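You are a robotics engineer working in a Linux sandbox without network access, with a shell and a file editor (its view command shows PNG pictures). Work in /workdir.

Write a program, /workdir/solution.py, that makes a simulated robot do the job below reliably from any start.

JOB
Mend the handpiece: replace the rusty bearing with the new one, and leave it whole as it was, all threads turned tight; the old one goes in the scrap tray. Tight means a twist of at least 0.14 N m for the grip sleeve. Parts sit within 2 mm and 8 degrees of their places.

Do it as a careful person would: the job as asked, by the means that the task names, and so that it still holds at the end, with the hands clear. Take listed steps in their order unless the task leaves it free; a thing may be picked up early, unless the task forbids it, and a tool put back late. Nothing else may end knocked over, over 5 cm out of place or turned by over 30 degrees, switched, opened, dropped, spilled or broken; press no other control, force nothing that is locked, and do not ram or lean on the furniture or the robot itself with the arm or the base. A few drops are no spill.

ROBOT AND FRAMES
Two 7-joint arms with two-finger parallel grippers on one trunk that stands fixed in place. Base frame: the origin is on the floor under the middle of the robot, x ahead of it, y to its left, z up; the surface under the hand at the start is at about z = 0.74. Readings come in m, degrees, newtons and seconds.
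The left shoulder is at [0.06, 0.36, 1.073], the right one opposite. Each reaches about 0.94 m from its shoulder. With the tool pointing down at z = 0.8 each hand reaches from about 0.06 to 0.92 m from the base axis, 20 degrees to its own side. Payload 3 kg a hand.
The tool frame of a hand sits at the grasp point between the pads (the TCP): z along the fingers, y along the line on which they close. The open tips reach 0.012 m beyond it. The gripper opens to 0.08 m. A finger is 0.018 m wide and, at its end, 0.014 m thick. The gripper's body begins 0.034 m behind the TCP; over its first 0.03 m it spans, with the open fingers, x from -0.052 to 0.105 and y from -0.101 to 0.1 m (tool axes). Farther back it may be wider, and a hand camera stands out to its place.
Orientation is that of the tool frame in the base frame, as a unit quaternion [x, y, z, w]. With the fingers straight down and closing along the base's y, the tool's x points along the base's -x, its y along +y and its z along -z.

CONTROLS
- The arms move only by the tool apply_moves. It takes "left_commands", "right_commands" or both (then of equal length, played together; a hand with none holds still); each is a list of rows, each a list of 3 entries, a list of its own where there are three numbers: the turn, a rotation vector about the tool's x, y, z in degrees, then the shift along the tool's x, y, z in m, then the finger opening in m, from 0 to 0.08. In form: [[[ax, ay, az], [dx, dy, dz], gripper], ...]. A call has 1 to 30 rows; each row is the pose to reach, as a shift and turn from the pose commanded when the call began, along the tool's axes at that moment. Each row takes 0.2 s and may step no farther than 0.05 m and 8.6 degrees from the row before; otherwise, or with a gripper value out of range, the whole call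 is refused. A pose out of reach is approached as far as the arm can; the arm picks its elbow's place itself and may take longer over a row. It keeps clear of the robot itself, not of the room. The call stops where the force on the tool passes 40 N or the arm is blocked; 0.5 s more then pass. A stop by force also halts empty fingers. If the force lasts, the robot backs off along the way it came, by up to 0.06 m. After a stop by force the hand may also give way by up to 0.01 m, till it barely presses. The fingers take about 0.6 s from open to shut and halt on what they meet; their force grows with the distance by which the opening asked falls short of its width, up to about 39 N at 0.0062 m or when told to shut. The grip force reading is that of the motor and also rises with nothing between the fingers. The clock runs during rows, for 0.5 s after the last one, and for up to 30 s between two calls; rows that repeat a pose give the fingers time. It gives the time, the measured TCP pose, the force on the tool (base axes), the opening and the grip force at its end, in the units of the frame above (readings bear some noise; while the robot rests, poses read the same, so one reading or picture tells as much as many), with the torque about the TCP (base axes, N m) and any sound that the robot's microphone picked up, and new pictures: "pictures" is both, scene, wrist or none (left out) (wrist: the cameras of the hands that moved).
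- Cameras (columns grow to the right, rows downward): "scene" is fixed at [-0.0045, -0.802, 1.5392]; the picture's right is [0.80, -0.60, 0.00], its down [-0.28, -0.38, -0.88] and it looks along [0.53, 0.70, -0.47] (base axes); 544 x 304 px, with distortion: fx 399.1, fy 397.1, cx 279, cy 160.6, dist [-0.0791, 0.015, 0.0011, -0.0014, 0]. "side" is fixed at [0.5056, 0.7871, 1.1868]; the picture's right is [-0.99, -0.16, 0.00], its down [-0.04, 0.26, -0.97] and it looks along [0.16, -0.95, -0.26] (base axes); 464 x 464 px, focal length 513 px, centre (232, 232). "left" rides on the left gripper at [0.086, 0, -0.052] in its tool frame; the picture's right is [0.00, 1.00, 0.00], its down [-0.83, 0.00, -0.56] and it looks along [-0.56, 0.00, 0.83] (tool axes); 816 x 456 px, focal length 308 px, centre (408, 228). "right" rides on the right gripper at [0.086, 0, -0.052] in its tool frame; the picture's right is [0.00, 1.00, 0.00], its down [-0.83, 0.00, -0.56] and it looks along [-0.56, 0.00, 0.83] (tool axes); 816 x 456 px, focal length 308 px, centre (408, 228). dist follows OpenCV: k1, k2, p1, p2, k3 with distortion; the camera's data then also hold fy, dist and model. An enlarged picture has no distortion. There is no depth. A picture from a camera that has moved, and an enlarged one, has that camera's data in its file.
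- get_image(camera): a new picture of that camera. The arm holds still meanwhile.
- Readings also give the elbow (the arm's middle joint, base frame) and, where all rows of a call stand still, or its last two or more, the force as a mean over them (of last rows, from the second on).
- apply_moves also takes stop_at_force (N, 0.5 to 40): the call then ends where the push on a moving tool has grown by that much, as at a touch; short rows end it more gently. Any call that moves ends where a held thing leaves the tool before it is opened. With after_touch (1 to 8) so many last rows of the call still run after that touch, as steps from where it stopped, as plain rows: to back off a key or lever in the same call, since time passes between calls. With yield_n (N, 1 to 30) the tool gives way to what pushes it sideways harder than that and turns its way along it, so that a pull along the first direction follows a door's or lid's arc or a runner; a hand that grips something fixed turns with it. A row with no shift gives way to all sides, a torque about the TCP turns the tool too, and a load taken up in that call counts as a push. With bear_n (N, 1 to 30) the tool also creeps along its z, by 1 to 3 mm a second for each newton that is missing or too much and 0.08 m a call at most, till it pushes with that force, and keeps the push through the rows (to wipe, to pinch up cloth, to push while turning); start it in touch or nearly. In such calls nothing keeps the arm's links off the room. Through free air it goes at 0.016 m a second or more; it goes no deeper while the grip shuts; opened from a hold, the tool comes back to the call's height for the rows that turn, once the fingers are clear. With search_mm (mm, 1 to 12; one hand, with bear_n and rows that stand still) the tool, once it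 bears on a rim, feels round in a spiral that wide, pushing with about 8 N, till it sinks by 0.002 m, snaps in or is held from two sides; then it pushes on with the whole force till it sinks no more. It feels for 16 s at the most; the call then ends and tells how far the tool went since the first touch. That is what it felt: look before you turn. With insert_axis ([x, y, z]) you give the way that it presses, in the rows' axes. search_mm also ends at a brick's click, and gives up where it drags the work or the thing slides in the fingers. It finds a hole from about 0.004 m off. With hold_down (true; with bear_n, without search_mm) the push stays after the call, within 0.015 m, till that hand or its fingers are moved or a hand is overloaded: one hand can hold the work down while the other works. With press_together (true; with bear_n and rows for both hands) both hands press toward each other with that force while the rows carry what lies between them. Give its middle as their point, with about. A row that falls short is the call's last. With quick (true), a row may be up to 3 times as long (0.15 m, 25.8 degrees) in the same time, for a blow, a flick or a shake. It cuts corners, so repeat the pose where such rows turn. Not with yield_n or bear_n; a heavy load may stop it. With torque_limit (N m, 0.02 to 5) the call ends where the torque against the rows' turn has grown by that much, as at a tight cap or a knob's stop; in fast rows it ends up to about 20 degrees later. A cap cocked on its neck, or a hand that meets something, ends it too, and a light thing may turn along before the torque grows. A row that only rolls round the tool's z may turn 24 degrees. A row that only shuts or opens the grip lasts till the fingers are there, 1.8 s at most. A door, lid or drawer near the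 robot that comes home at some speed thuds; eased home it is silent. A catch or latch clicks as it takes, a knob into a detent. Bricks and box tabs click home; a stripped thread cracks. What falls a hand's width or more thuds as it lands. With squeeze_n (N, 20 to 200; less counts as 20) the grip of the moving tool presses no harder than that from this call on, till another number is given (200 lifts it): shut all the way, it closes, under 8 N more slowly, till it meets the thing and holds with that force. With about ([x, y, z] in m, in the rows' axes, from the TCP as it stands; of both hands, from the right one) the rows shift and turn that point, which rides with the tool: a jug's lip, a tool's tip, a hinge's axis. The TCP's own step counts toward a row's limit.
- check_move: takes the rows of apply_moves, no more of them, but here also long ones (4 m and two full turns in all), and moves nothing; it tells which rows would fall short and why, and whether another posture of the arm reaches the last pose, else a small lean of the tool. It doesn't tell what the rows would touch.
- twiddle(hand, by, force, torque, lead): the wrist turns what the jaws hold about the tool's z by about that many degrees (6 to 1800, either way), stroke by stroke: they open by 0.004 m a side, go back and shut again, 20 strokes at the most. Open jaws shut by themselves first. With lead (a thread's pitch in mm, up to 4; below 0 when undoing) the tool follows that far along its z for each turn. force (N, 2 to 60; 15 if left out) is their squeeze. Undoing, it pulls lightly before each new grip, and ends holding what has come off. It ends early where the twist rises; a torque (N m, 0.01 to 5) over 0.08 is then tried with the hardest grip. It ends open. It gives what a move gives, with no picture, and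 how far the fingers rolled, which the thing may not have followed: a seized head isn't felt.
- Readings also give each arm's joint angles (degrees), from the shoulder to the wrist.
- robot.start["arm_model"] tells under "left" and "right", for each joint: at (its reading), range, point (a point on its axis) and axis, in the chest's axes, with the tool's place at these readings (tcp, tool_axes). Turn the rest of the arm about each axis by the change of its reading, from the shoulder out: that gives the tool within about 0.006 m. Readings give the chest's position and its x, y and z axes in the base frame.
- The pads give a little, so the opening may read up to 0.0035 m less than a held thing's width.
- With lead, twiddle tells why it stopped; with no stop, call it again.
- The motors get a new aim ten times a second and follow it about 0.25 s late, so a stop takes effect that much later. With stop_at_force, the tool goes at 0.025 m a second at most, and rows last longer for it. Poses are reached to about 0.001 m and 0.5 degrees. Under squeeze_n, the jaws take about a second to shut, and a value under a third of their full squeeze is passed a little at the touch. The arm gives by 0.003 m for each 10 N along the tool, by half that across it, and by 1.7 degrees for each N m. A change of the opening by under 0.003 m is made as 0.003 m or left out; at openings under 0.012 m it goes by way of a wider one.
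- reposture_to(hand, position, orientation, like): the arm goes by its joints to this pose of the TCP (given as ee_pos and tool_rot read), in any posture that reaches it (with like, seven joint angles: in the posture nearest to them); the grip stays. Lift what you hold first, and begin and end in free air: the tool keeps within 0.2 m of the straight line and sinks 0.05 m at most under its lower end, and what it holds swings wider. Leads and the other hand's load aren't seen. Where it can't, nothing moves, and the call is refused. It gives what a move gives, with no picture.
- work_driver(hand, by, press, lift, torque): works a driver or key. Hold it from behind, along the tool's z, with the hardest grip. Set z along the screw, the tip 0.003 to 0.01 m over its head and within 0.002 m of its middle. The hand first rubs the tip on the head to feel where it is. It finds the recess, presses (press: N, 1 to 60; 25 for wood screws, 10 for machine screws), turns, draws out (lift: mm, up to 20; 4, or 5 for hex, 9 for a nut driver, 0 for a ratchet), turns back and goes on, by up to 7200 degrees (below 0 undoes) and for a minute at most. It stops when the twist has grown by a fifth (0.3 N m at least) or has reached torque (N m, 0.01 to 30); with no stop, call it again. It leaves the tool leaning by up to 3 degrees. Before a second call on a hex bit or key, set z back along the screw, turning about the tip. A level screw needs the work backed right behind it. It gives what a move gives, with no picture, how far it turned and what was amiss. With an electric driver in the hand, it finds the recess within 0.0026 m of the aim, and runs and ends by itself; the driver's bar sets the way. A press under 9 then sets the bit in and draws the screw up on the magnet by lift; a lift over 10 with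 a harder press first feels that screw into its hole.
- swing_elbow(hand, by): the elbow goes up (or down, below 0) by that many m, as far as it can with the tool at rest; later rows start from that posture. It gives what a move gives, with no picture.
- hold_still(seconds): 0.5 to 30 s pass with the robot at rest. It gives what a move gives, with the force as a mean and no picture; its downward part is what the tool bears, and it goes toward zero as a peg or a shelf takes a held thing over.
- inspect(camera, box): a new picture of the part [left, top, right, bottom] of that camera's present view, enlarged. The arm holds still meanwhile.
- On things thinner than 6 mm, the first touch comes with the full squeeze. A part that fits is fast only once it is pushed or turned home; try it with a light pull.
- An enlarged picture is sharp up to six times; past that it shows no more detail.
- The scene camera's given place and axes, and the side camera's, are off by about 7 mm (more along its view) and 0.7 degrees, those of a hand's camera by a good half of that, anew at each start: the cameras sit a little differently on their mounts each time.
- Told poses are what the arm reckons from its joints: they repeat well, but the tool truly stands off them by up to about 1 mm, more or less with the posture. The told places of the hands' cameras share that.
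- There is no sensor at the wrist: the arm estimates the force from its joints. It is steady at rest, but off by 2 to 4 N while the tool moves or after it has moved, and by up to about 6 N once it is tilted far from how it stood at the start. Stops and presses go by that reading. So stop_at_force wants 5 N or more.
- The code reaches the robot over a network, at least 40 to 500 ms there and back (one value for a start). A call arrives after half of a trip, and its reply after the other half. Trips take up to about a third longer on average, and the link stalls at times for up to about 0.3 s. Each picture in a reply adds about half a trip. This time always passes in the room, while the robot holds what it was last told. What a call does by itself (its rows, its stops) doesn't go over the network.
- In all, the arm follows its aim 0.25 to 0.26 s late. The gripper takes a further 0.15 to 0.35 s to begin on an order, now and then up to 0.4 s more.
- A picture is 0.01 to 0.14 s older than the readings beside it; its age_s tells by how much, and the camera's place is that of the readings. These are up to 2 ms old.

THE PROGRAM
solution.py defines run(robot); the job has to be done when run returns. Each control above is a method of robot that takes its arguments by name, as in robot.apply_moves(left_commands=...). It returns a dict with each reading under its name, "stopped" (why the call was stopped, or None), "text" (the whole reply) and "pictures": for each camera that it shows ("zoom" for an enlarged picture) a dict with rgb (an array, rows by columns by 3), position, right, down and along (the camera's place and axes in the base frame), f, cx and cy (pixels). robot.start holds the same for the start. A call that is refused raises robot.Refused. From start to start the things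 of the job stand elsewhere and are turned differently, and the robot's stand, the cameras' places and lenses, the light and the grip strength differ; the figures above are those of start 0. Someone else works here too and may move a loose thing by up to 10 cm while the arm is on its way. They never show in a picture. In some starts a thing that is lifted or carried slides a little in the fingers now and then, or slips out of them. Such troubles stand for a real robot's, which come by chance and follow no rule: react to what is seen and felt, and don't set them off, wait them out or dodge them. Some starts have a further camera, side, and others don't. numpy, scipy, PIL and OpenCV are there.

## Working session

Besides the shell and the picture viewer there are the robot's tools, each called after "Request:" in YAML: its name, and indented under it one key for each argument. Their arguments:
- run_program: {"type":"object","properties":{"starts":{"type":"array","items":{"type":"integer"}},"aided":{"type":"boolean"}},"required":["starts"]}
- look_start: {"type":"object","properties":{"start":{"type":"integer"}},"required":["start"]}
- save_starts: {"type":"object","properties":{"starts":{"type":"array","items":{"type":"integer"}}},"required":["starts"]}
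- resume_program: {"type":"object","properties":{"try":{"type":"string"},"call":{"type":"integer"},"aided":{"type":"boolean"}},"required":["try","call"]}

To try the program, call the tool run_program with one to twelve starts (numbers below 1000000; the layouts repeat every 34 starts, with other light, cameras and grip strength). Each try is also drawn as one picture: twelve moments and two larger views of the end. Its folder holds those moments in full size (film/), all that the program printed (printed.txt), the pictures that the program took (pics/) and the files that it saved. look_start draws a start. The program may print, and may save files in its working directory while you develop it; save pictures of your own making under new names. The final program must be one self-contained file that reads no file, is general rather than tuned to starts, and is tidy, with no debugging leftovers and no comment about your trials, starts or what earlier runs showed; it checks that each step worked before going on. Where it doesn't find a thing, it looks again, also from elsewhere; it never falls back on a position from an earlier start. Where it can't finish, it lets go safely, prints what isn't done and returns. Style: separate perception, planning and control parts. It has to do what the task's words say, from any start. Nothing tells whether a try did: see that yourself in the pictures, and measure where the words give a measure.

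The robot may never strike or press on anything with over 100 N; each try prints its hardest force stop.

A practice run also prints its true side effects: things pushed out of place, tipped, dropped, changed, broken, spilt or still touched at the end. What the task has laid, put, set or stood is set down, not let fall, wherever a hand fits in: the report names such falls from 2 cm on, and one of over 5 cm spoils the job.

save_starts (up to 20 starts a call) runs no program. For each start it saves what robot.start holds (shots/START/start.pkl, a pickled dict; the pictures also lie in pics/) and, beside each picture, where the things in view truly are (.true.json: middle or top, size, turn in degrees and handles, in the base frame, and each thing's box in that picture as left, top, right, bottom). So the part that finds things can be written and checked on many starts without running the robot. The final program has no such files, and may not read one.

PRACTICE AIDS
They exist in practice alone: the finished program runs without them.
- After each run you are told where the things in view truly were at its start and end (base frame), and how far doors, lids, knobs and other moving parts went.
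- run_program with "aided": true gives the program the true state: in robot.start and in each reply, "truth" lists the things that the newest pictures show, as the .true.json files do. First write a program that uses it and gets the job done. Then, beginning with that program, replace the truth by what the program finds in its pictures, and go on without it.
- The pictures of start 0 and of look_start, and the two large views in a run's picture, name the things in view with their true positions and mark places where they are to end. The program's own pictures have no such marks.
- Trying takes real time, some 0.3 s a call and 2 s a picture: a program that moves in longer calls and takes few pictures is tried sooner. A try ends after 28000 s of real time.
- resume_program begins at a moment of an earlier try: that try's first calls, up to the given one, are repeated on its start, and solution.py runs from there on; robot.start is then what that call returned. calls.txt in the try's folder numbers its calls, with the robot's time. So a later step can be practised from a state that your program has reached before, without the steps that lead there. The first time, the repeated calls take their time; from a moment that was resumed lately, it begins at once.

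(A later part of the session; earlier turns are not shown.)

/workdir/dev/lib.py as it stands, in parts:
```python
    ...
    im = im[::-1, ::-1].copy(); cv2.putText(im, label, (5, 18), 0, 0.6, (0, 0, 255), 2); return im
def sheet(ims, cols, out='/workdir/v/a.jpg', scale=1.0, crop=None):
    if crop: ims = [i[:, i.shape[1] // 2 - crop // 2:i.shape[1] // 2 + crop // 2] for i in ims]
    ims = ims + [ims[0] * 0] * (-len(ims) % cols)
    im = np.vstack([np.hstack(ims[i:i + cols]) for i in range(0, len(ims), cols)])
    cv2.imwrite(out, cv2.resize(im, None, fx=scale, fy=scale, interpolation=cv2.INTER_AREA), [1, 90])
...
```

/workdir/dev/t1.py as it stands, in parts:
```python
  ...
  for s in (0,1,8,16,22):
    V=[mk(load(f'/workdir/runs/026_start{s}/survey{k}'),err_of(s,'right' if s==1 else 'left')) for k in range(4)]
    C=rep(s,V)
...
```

```bash
cd /workdir; cut -c1-170 runs/027_start0/printed.txt | head -120
```

```text
   0.0 c0    fit o001 wire sup 0.91 seen 1.00 at [0.5174 0.2387 1.1434] lean 180.0 
   0.0 c0    fit o002 wire sup 0.92 seen 1.00 at [ 0.6495 -0.2217  1.1651] lean 180.0 
   0.0 c0 > survey 
  22.1 c11      fit o003 nose cone sup 0.96 seen 1.00 at [0.6908 0.0693 0.863 ] lean 0.0 err [ 0.8 -0.7 -0.5] tilt 0
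  26.2 c13      fit o004 nose cone sup 0.95 seen 1.00 at [0.6905 0.0704 0.863 ] lean 0.0 err [ 0.5  0.4 -0.5] tilt 0
  30.1 c15      fit o005 nose cone sup 0.94 seen 1.00 at [0.69   0.0698 0.863 ] lean 0.0 err [-0.  -0.2 -0.5] tilt 0
  30.1 c15    find_axis  [0.6903 0.0695 0.    ] mount [0.0029 0.0002 0.0006] 0.91
  33.0 c17     fit o006 rusty bearing sup 0.84 seen 1.00 at [ 0.5975 -0.0317  0.74  ] lean 0.0 err [-0.5  0.3  0.5] tilt 0
  33.0 c17 > remove bur
  37.8 c20     fit o007 bur sup 0.50 seen 1.00 at [0.6908 0.0695 0.8664] lean 0.1 err [ 0.7 -0.5 -1.4] tilt 0
  37.8 c20  > take_off bur
  45.6 c25     grip bur p [0.6903 0.0694 0.9105] lag 0.0 w 0.0049 q7 0 tilt 0
  48.5 c26     ! ['heard: pop']
  49.6 c28       fit o008 bur sup 0.77 seen 0.73 at [0.691  0.069  0.8985] lean 0.2 err [ 0.9 -0.9 -1.3] tilt 0
  49.6 c28     check_hold  foot [-0.6 -0.1 44.1] tilt 0.2
  49.6 c28  > stow_bur 
  49.6 c28   > find_again 
  54.6 c32       fit o009 bur sup 0.84 seen 0.73 at [0.7707 0.2695 0.7778] lean 0.5 err [ 2.9 -0.6 -2.1] tilt 0
  54.6 c32     check_hold  foot [-1.6 -0.1 46.2] tilt -0.3
  54.6 c33      fit o010 wire sup 0.89 seen 1.00 at [0.7699 0.2698 0.74  ] lean 0.0 
  69.2 c45     feel_down  False to 0.8021 p [0.7685 0.2699 0.8044] lag 2.3 w 0.0049
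  69.2 c46      fit o011 bur sup 0.93 seen 0.48 at [0.77   0.27   0.7582] lean 0.5 err [ 1.8 -0.1 -1.7] tilt 0
  69.2 c46      fit o012 wire sup 0.79 seen 1.00 at [0.7698 0.2699 0.74  ] lean 0.0 
  83.1 c58     feel_down  True to 0.8021 p [0.7708 0.2699 0.802 ] lag -0.2 w 0.0049
  87.5 c62     feel_down  True to 0.7911 p [0.7707 0.2697 0.7904] lag 0.2 w 0.0049
  92.0 c66      fit o013 bur sup 0.47 seen 1.00 at [0.772  0.2685 0.745 ] lean 1.1 err [ 1.6 -0.8  0.1] tilt 3
  92.0 c66 > remove nose cone
  97.6 c69     fit o014 nose cone sup 0.85 seen 1.00 at [0.6899 0.0701 0.863 ] lean 0.4 err [-0.   0.  -0.5] tilt 0
  97.6 c69  > take_off nose cone
 103.6 c73     grip nose cone p [0.69   0.0697 0.8769] lag -0.1 w 0.0216 q7 6 tilt 0
 106.5 c74     ! ['heard: pop']
 107.6 c76       fit o015 nose cone sup 0.91 seen 0.66 at [0.69   0.0697 0.8919] lean 0.2 err [-0.1 -0.3  0.4] tilt 0
 107.6 c76     check_hold  foot [ 0.7 -0.  13.6] tilt 0.1
 107.6 c76  > set_down 
 116.7 c79       fit o016 nose cone sup 0.98 seen 0.71 at [0.5839 0.0725 0.7799] lean 0.2 err [ 0.9 -0.5  0.4] tilt 0
 116.7 c79     check_hold  foot [ 0.7  0.  13.6] tilt 0.2
 123.2 c84      fit o017 nose cone sup 0.96 seen 1.00 at [0.5841 0.0722 0.7401] lean 0.0 err [ 0.1 -0.8  0.6] tilt 0
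 123.2 c84 > remove grip sleeve
 133.8 c88     fit o018 grip sleeve sup 0.72 seen 1.00 at [0.6898 0.0699 0.8152] lean 0.2 err [-0.1 -0.1  0.2] tilt 0
 133.8 c88  > take_off grip sleeve
 137.2 c90     grip grip sleeve p [0.6901 0.0696 0.8508] lag 0.2 w 0.0241 q7 5 tilt 0
 210.4 c91     ! ['fingers rolled: -841.0']
 242.0 c92     ! ['fingers rolled: -360.0', 'stopped: it has come off its thread and is still held']
 247.0 c95       fit o019 grip sleeve sup 0.67 seen 0.85 at [0.6904 0.0696 0.8923] lean 1.1 err [ 0.5 -0.9  0.3] tilt 1
 247.0 c95     check_hold  foot [ 0.3  0.1 35.7] tilt -0.2
 247.0 c95  > set_down 
 253.2 c97       fit o020 grip sleeve sup 0.68 seen 0.85 at [0.6445 0.1617 0.7795] lean 0.6 err [-0.7 -0.5 -0.5] tilt 1
 253.2 c97     check_hold  foot [ 0.1 -0.  35.7] tilt -0.1
 259.8 c102      fit o021 grip sleeve sup 0.68 seen 1.00 at [0.6447 0.1623 0.74  ] lean 0.0 err [-0.3  0.3  0. ] tilt 0
 259.8 c102 > remove front bearing
 265.4 c105     fit o022 front bearing sup 0.73 seen 1.00 at [0.6903 0.0696 0.8545] lean 0.6 err [ 0.3 -0.4 -0.5] tilt 0
 265.4 c105  > take_off front bearing
 269.9 c108     grip front bearing p [0.6901 0.0697 0.8678] lag -0.2 w 0.0129 q7 1 tilt 0
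 296.7 c112     wring  p [0.6897 0.0689 0.8976] lag -0.4 w 0.0129
 297.6 c114       fit o023 front bearing sup 0.89 seen 0.70 at [0.6898 0.0697 0.8921] lean 0.4 err [-0.1 -0.3  0.1] tilt 0
 297.6 c114     check_hold  foot [ 0.6 -0.  12.9] tilt -0.6
 297.6 c114  > set_down 
 303.8 c116       fit o024 front bearing sup 0.86 seen 0.70 at [0.7646 0.1469 0.7796] lean 0.3 err [ 0.6 -0.1 -0.4] tilt 0
 303.8 c116     check_hold  foot [ 0.7 -0.  12.9] tilt -0.5
 310.0 c121      fit o025 front bearing sup 0.76 seen 1.00 at [0.7644 0.1471 0.7398] lean 0.0 err [ 0.4  0.1 -0.2] tilt 0
 310.0 c121 > remove spring
 317.8 c124     fit o026 spring sup 0.53 seen 1.00 at [0.6907 0.0695 0.8426] lean 0.1 err [ 0.7 -0.5 -2.4] tilt 0
 317.8 c124  > take_off spring
 326.4 c130     grip spring p [0.6904 0.0694 0.8584] lag -0.1 w 0.0104 q7 1 tilt 0
 330.7 c133       fit o027 spring sup 0.51 seen 0.61 at [0.6917 0.0693 0.8894] lean 0.1 err [ 1.7 -0.7 -1.6] tilt 0
 330.7 c133       fit o028 spring sup 0.61 seen 0.72 at [0.6996 0.0655 0.881 ] lean 10.7 err [ 10.5  -4.9 -10.1] tilt 0
 330.7 c133     check_hold  foot [-9.5 -0.1 23.9] tilt -10.7
 330.7 c133  > set_down 
 338.6 c135       fit o029 spring sup 0.63 seen 0.72 at [0.7191 0.1912 0.779 ] lean 0.1 err [-11.9  -4.8  -8. ] tilt 11
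 338.6 c135     check_hold  foot [-9.9 -0.1 24.2] tilt -10.7
 344.5 c140      fit o030 spring sup 0.45 seen 1.00 at [0.7191 0.1913 0.74  ] lean 0.0 err [ 1.1  0.3 -1. ] tilt 90
 344.5 c140 > remove spacer
 351.3 c142     fit o031 spacer sup 0.54 seen 1.00 at [0.6907 0.0699 0.8318] lean 0.6 err [ 0.7 -0.1 -1.2] tilt 0
 351.3 c142  > take_off spacer
 355.7 c145     grip spacer p [0.6899 0.0694 0.8495] lag 0.1 w 0.0104 q7 1 tilt 0
 360.3 c148       fit o032 spacer sup 0.89 seen 0.62 at [0.6908 0.0694 0.8905] lean 1.4 err [ 0.9 -0.7 -1.5] tilt 1
 360.3 c148     check_hold  foot [-0.4 -0.  17.7] tilt -1.2
 360.3 c148  > set_down 
 364.2 c150       fit o033 spacer sup 0.90 seen 0.61 at [0.5693 0.1321 0.7788] lean 0.4 err [ 1.3 -1.  -1.2] tilt 1
 364.2 c150     check_hold  foot [-0.3 -0.  17.6] tilt -1.2
 370.4 c155      fit o034 spacer sup 0.58 seen 1.00 at [0.5678 0.133  0.74  ] lean 0.0 err [-0.2 -0.  -0. ] tilt 0
 370.4 c155 > remove rusty bearing
 376.3 c158     fit o035 rusty bearing sup 0.73 seen 1.00 at [0.6899 0.07   0.8255] lean 0.3 err [-0.1 -0.   0. ] tilt 0
 376.3 c158  > take_off rusty bearing
 382.7 c160     grip rusty bearing p [0.6897 0.0691 0.8383] lag -0.4 w 0.0157 q7 44 tilt 30
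 399.2 c163     wring  p [0.6894 0.0691 0.8581] lag -2.6 w 0.0149
 406.0 c167      fit o036 rusty bearing sup 0.77 seen 1.00 at [0.6899 0.0699 0.8441] lean 0.6 err [-0.1 -0.2 -0.4] tilt 0
 409.3 c169     grip rusty bearing p [0.6897 0.0698 0.8572] lag -0.3 w 0.0156 q7 2 tilt 0
 445.8 c175     wring  p [0.6901 0.0698 0.8981] lag -0.4 w 0.0148
 446.7 c177       fit o037 rusty bearing sup 0.91 seen 0.70 at [0.6904 0.0697 0.8921] lean 0.7 err [ 0.5 -0.3 -0.4] tilt 0
 446.7 c177     check_hold  foot [ 0.4 -0.  13.2] tilt -0.8
 446.7 c177  > scrap 
 446.7 c177   > find_again 
 457.4 c181       fit o038 rusty bearing sup 0.92 seen 0.70 at [ 0.7064 -0.125   0.7942] lean 9.1 err [ 0.9 -0.9 -0.4] tilt 8
 457.4 c181     check_hold  foot [ 0.5 -0.  13.1] tilt -0.8
 464.1 c186      fit o039 rusty bearing sup 0.85 seen 1.00 at [ 0.7039 -0.1246  0.7439] lean 0.0 err [ 0.9 -0.6  0.4] tilt 0
 464.1 c186 > refit new bearing
 464.1 c186  > pick_up new bearing
 475.3 c190      fit o040 rusty bearing sup 0.83 seen 1.00 at [ 0.5977 -0.0322  0.7399] lean 0.0 err [-0.3 -0.2  0.4] tilt 0
 479.9 c193     grip new bearing p [ 0.598  -0.032   0.7538] lag 0.3 w 0.0148 q7 27 tilt 0
 481.2 c194  > put_on new bearing
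 484.9 c196       fit o041 rusty bearing sup 0.93 seen 0.70 at [0.6896 0.0702 0.8877] lean 0.7 err [-0.3  0.1  0.2] tilt 0
 484.9 c196     check_hold  foot [ 1.1 -0.  13.5] tilt -0.7
 510.6 c205     wring  p [0.6907 0.0693 0.8882] lag 1.7 w 0.0148
 542.1 c210     wring  p [0.6907 0.0694 0.8534] lag 4.9 w 0.0148
 545.1 c212   > press_bearing_home 
 548.1 c214      ! ['stopped in row 3 (left hand): the force on the tool passed its limit at 40 N (the readings are from after the stop); the commanded pose is now the me
 548.1 c214    TROUBLE in press_bearing_home : the left hand was stopped: stopped in row 3 (left hand): the force on the tool passed its limit at 40 N (the readings are f
not done: the left hand was stopped: stopped in row 3 (left hand): the force on the tool passed its limit at 40 N (the readings are from after the stop); the commanded po
 548.1 c214 END
```

```bash
cd /workdir; cat > ov.py <<'E'
import sys,glob,cv2,numpy as np
# ov.py rundir n n n ... : sheet of overlays, centre crops
d=glob.glob('/workdir/runs/'+sys.argv[1]+'*')[0]; ims=[]; w=456
for a in sys.argv[2:]:
    if a.startswith('w'): w=int(a[1:]); continue
    f=d+'/o%03d.jpg'%int(a) if a.isdigit() else glob.glob(d+'/pics/%03d_*.png'%int(a[1:]))[0]
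    im=cv2.imread(f)
    if not a.isdigit(): im=im[::-1,::-1].copy(); cv2.putText(im,a,(190,22),0,.7,(0,0,255),2)
    im=cv2.resize(im,(816,456)); ims.append(im[:,408-w//2:408+w//2])
c=min(len(ims),1830//w); ims+=[ims[0]*0]*(-len(ims)%c)
cv2.imwrite('/workdir/v/a.jpg',np.vstack([np.hstack(ims[i:i+c]) for i in range(0,len(ims),c)]),[1,90])
E
python3 ov.py 027 7 8 9 11 13 26 27 28 30 31 32 34
```

```text
(no output)
```

View /workdir/v/a.jpg

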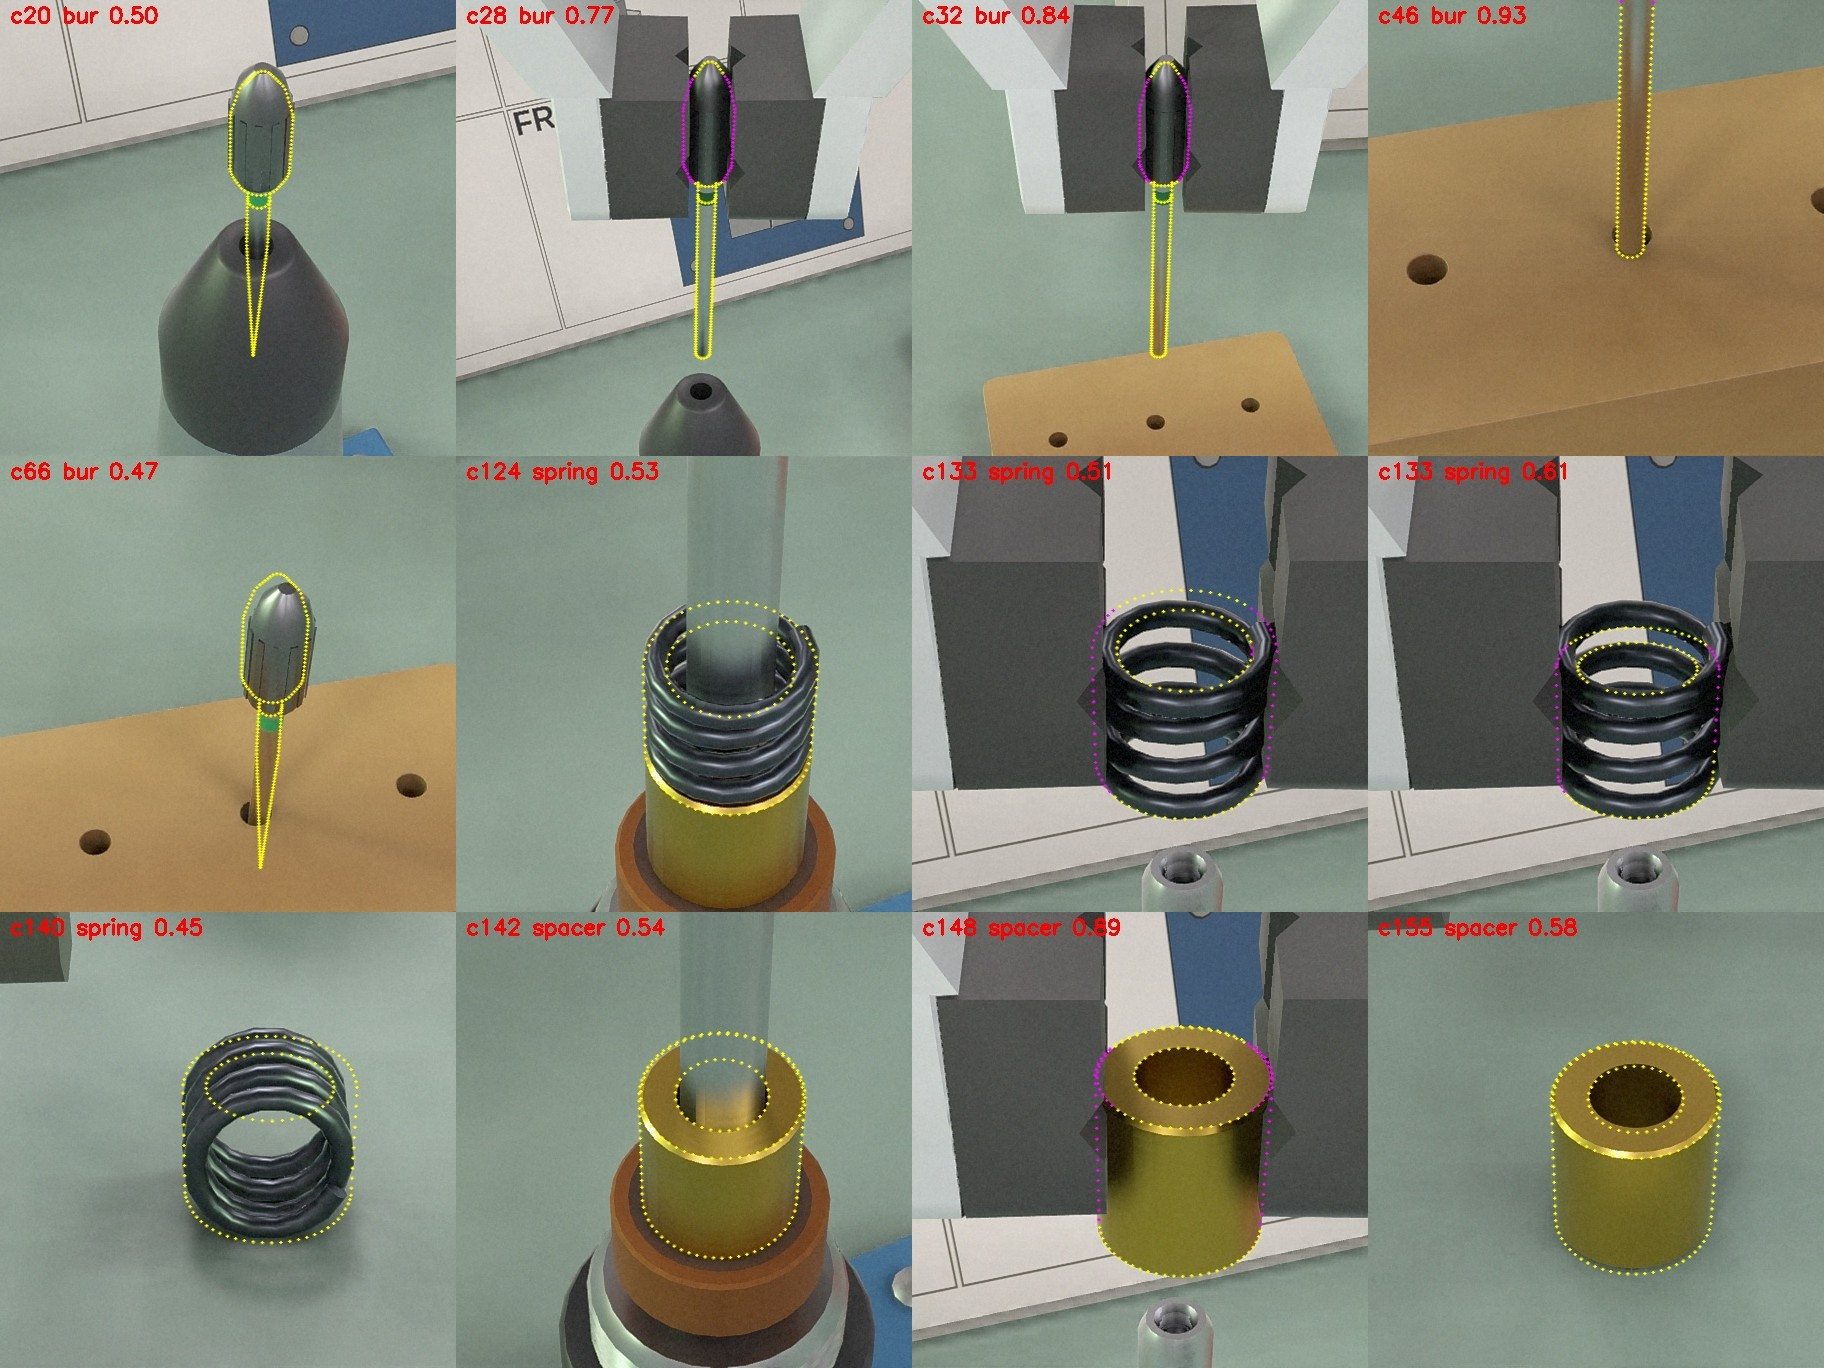

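```bash
cd /workdir; python3 - <<'E'
import cv2,numpy as np,glob
fs=[glob.glob('runs/027_start0/pics/%03d_*.png'%n)[0] for n in (133,140,124)]+['runs/023_start16/spring_held.png','runs/019_start0/spring_held.png','runs/019_start6/spring_held.png']
ims=[]
for f in fs:
    im=cv2.imread(f)[::-1,::-1]; im=((im/255.)**.55*255).astype(np.uint8)
    ims.append(cv2.resize(im[60:400,408-140:408+140],None,fx=2,fy=2,interpolation=cv2.INTER_CUBIC))
cv2.imwrite('v/a.jpg',np.vstack([np.hstack(ims[:3]),np.hstack(ims[3:])]),[1,92])
E
```

```text
Traceback (most recent call last):
  File "<stdin>", line 2, in <module>
IndexError: list index out of range
```

View /workdir/v/a.jpg

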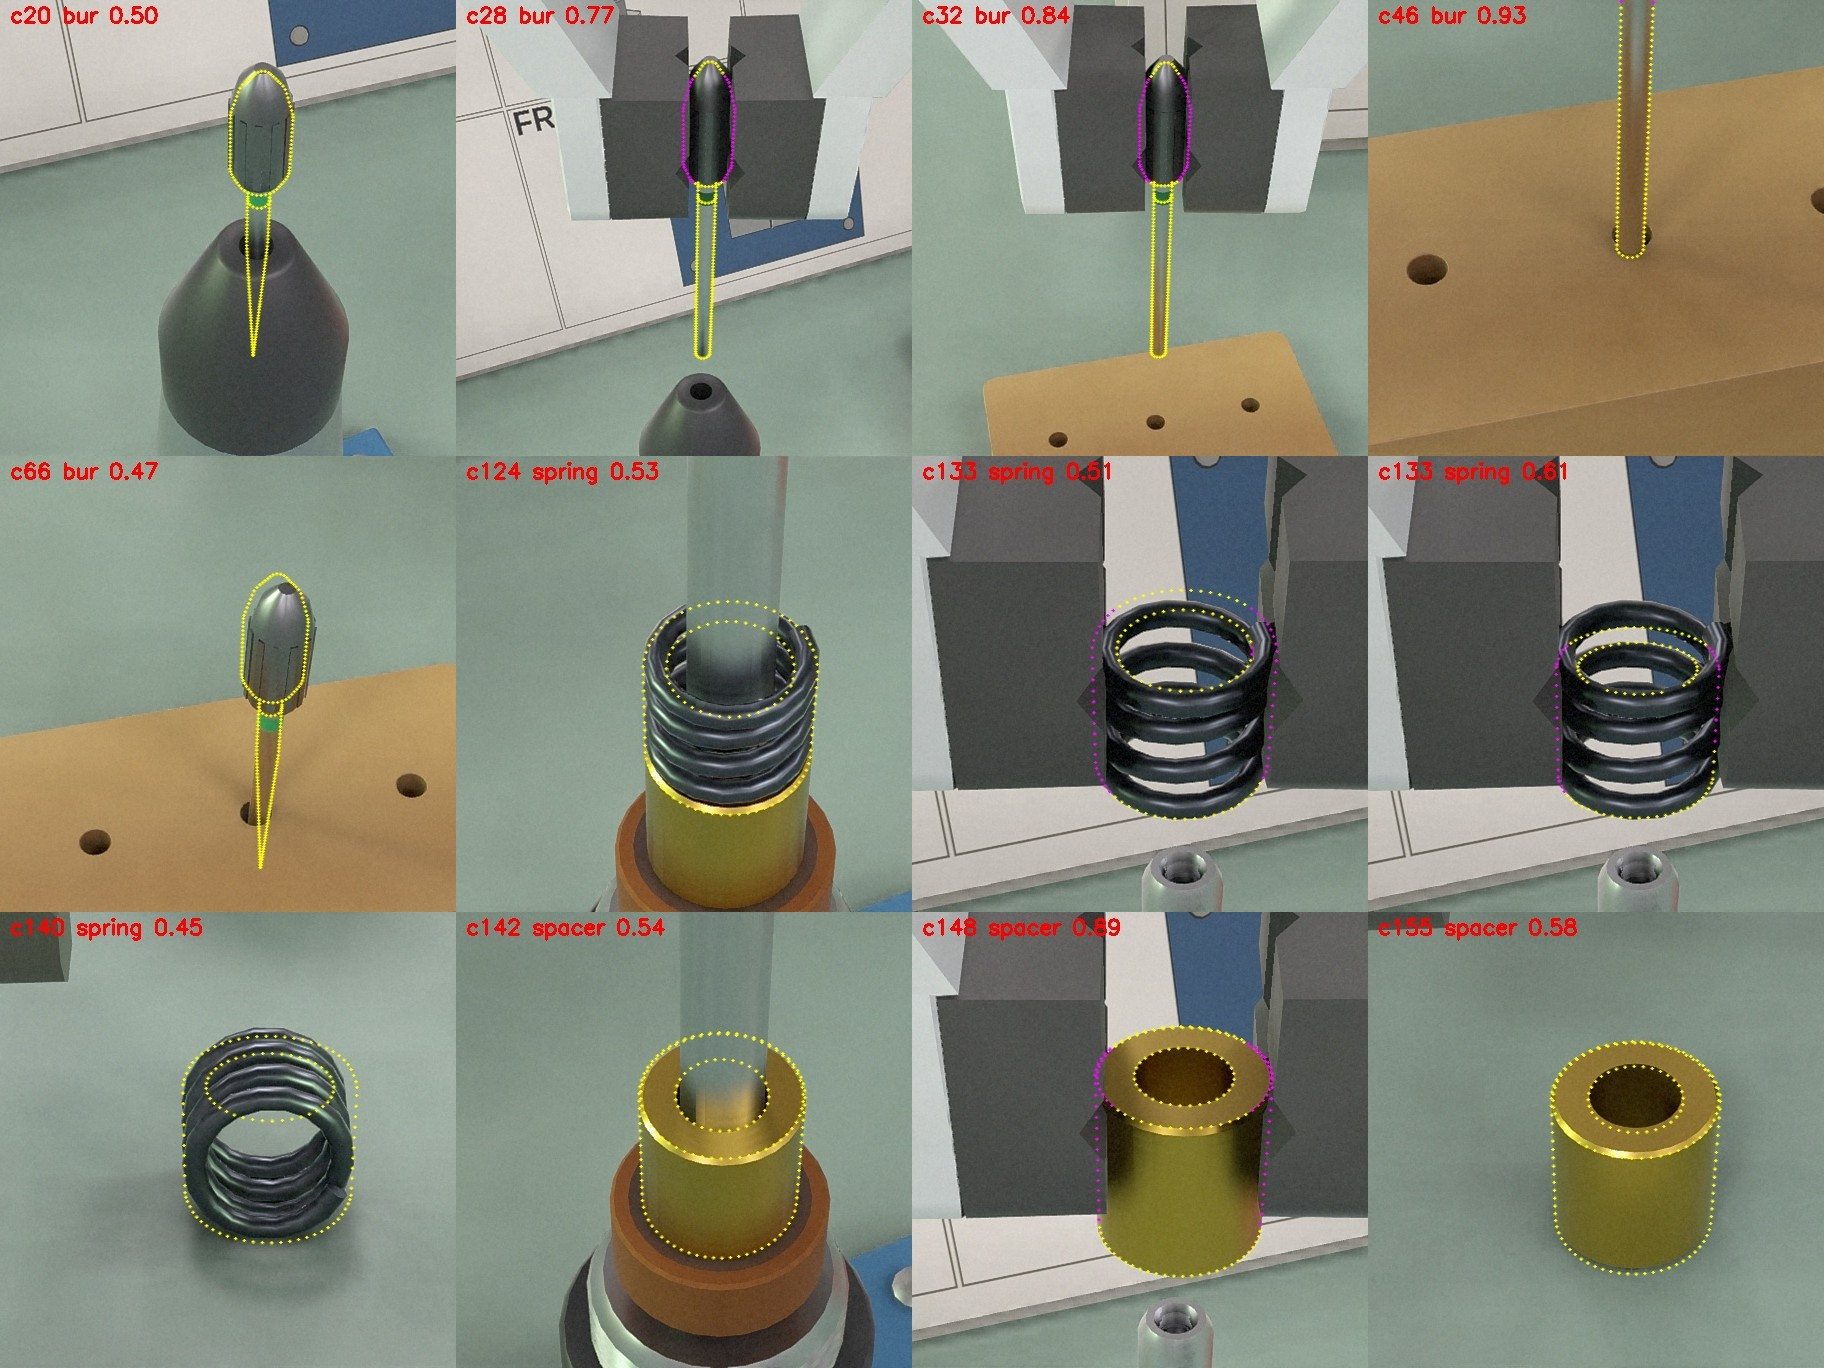

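```bash
cd /workdir; ls runs/027_start0/pics | grep png | tr '\n' ' '; head -20 runs/027_start0/calls.txt | cut -c1-150; cat runs/027_start0/pics/$(ls runs/027_start0/pics | grep zoom.json | head -1)
```

```text
000_left.png 000_right.png 000_scene.png 000_side.png 004_left.png 006_left.png 009_left.png 011_left.png 014_zoom.png 016_zoom.png 019_zoom.png 021_zoom.png 025_zoom.png 035_zoom.png 037_left.png 040_zoom.png 041_zoom.png 056_zoom.png 080_zoom.png 084_zoom.png 093_zoom.png 097_zoom.png 103_zoom.png 108_zoom.png 117_zoom.png 119_zoom.png 125_zoom.png 128_zoom.png 139_zoom.png 141_zoom.png 147_zoom.png 150_zoom.png 160_zoom.png 162_zoom.png 168_zoom.png 170_zoom.png 177_zoom.png 179_zoom.png 184_zoom.png 187_zoom.png 198_zoom.png 209_zoom.png 211_left.png 214_zoom.png 219_zoom.png 223_zoom.png 230_zoom.png 1 4.5 s apply_moves
2 7.4 s apply_moves
3 7.6 s get_image
4 11.4 s apply_moves
5 11.6 s get_image
6 15.4 s apply_moves
7 15.6 s get_image
8 19.2 s apply_moves
9 19.4 s get_image
10 22.1 s apply_moves
11 22.4 s inspect
12 26.2 s apply_moves
13 26.4 s inspect
14 30.1 s apply_moves
15 30.3 s inspect
16 33.0 s apply_moves
17 33.2 s inspect
18 35.5 s apply_moves
19 37.8 s apply_moves
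20 38.0 s inspect
{"position": [0.7726, 0.0498, 1.0021], "right": [-0.2528, -0.9676, -0.0003], "down": [-0.7993, 0.2086, 0.5635], "along": [-0.5451, 0.1427, -0.8262], "f": 1064.9, "cx": 413.2, "cy": 228.0, "age_s": 0.071}
```

```bash
cd /workdir; python3 - <<'E'
import cv2,numpy as np,glob
fs=[glob.glob('runs/027_start0/pics/%03d_*.png'%n)[0] for n in (162,168,170)]+['runs/023_start16/spring_held.png','runs/019_start0/spring_held.png','runs/019_start6/spring_held.png']
ims=[]
for f in fs:
    im=cv2.imread(f)[::-1,::-1]; im=((im/255.)**.55*255).astype(np.uint8)
    ims.append(cv2.resize(im[40:400,408-125:408+125],None,fx=2,fy=2,interpolation=cv2.INTER_CUBIC))
cv2.imwrite('v/b.jpg',np.vstack([np.hstack(ims[:3]),np.hstack(ims[3:])]),[1,92])
E
```

```text
(no output)
```

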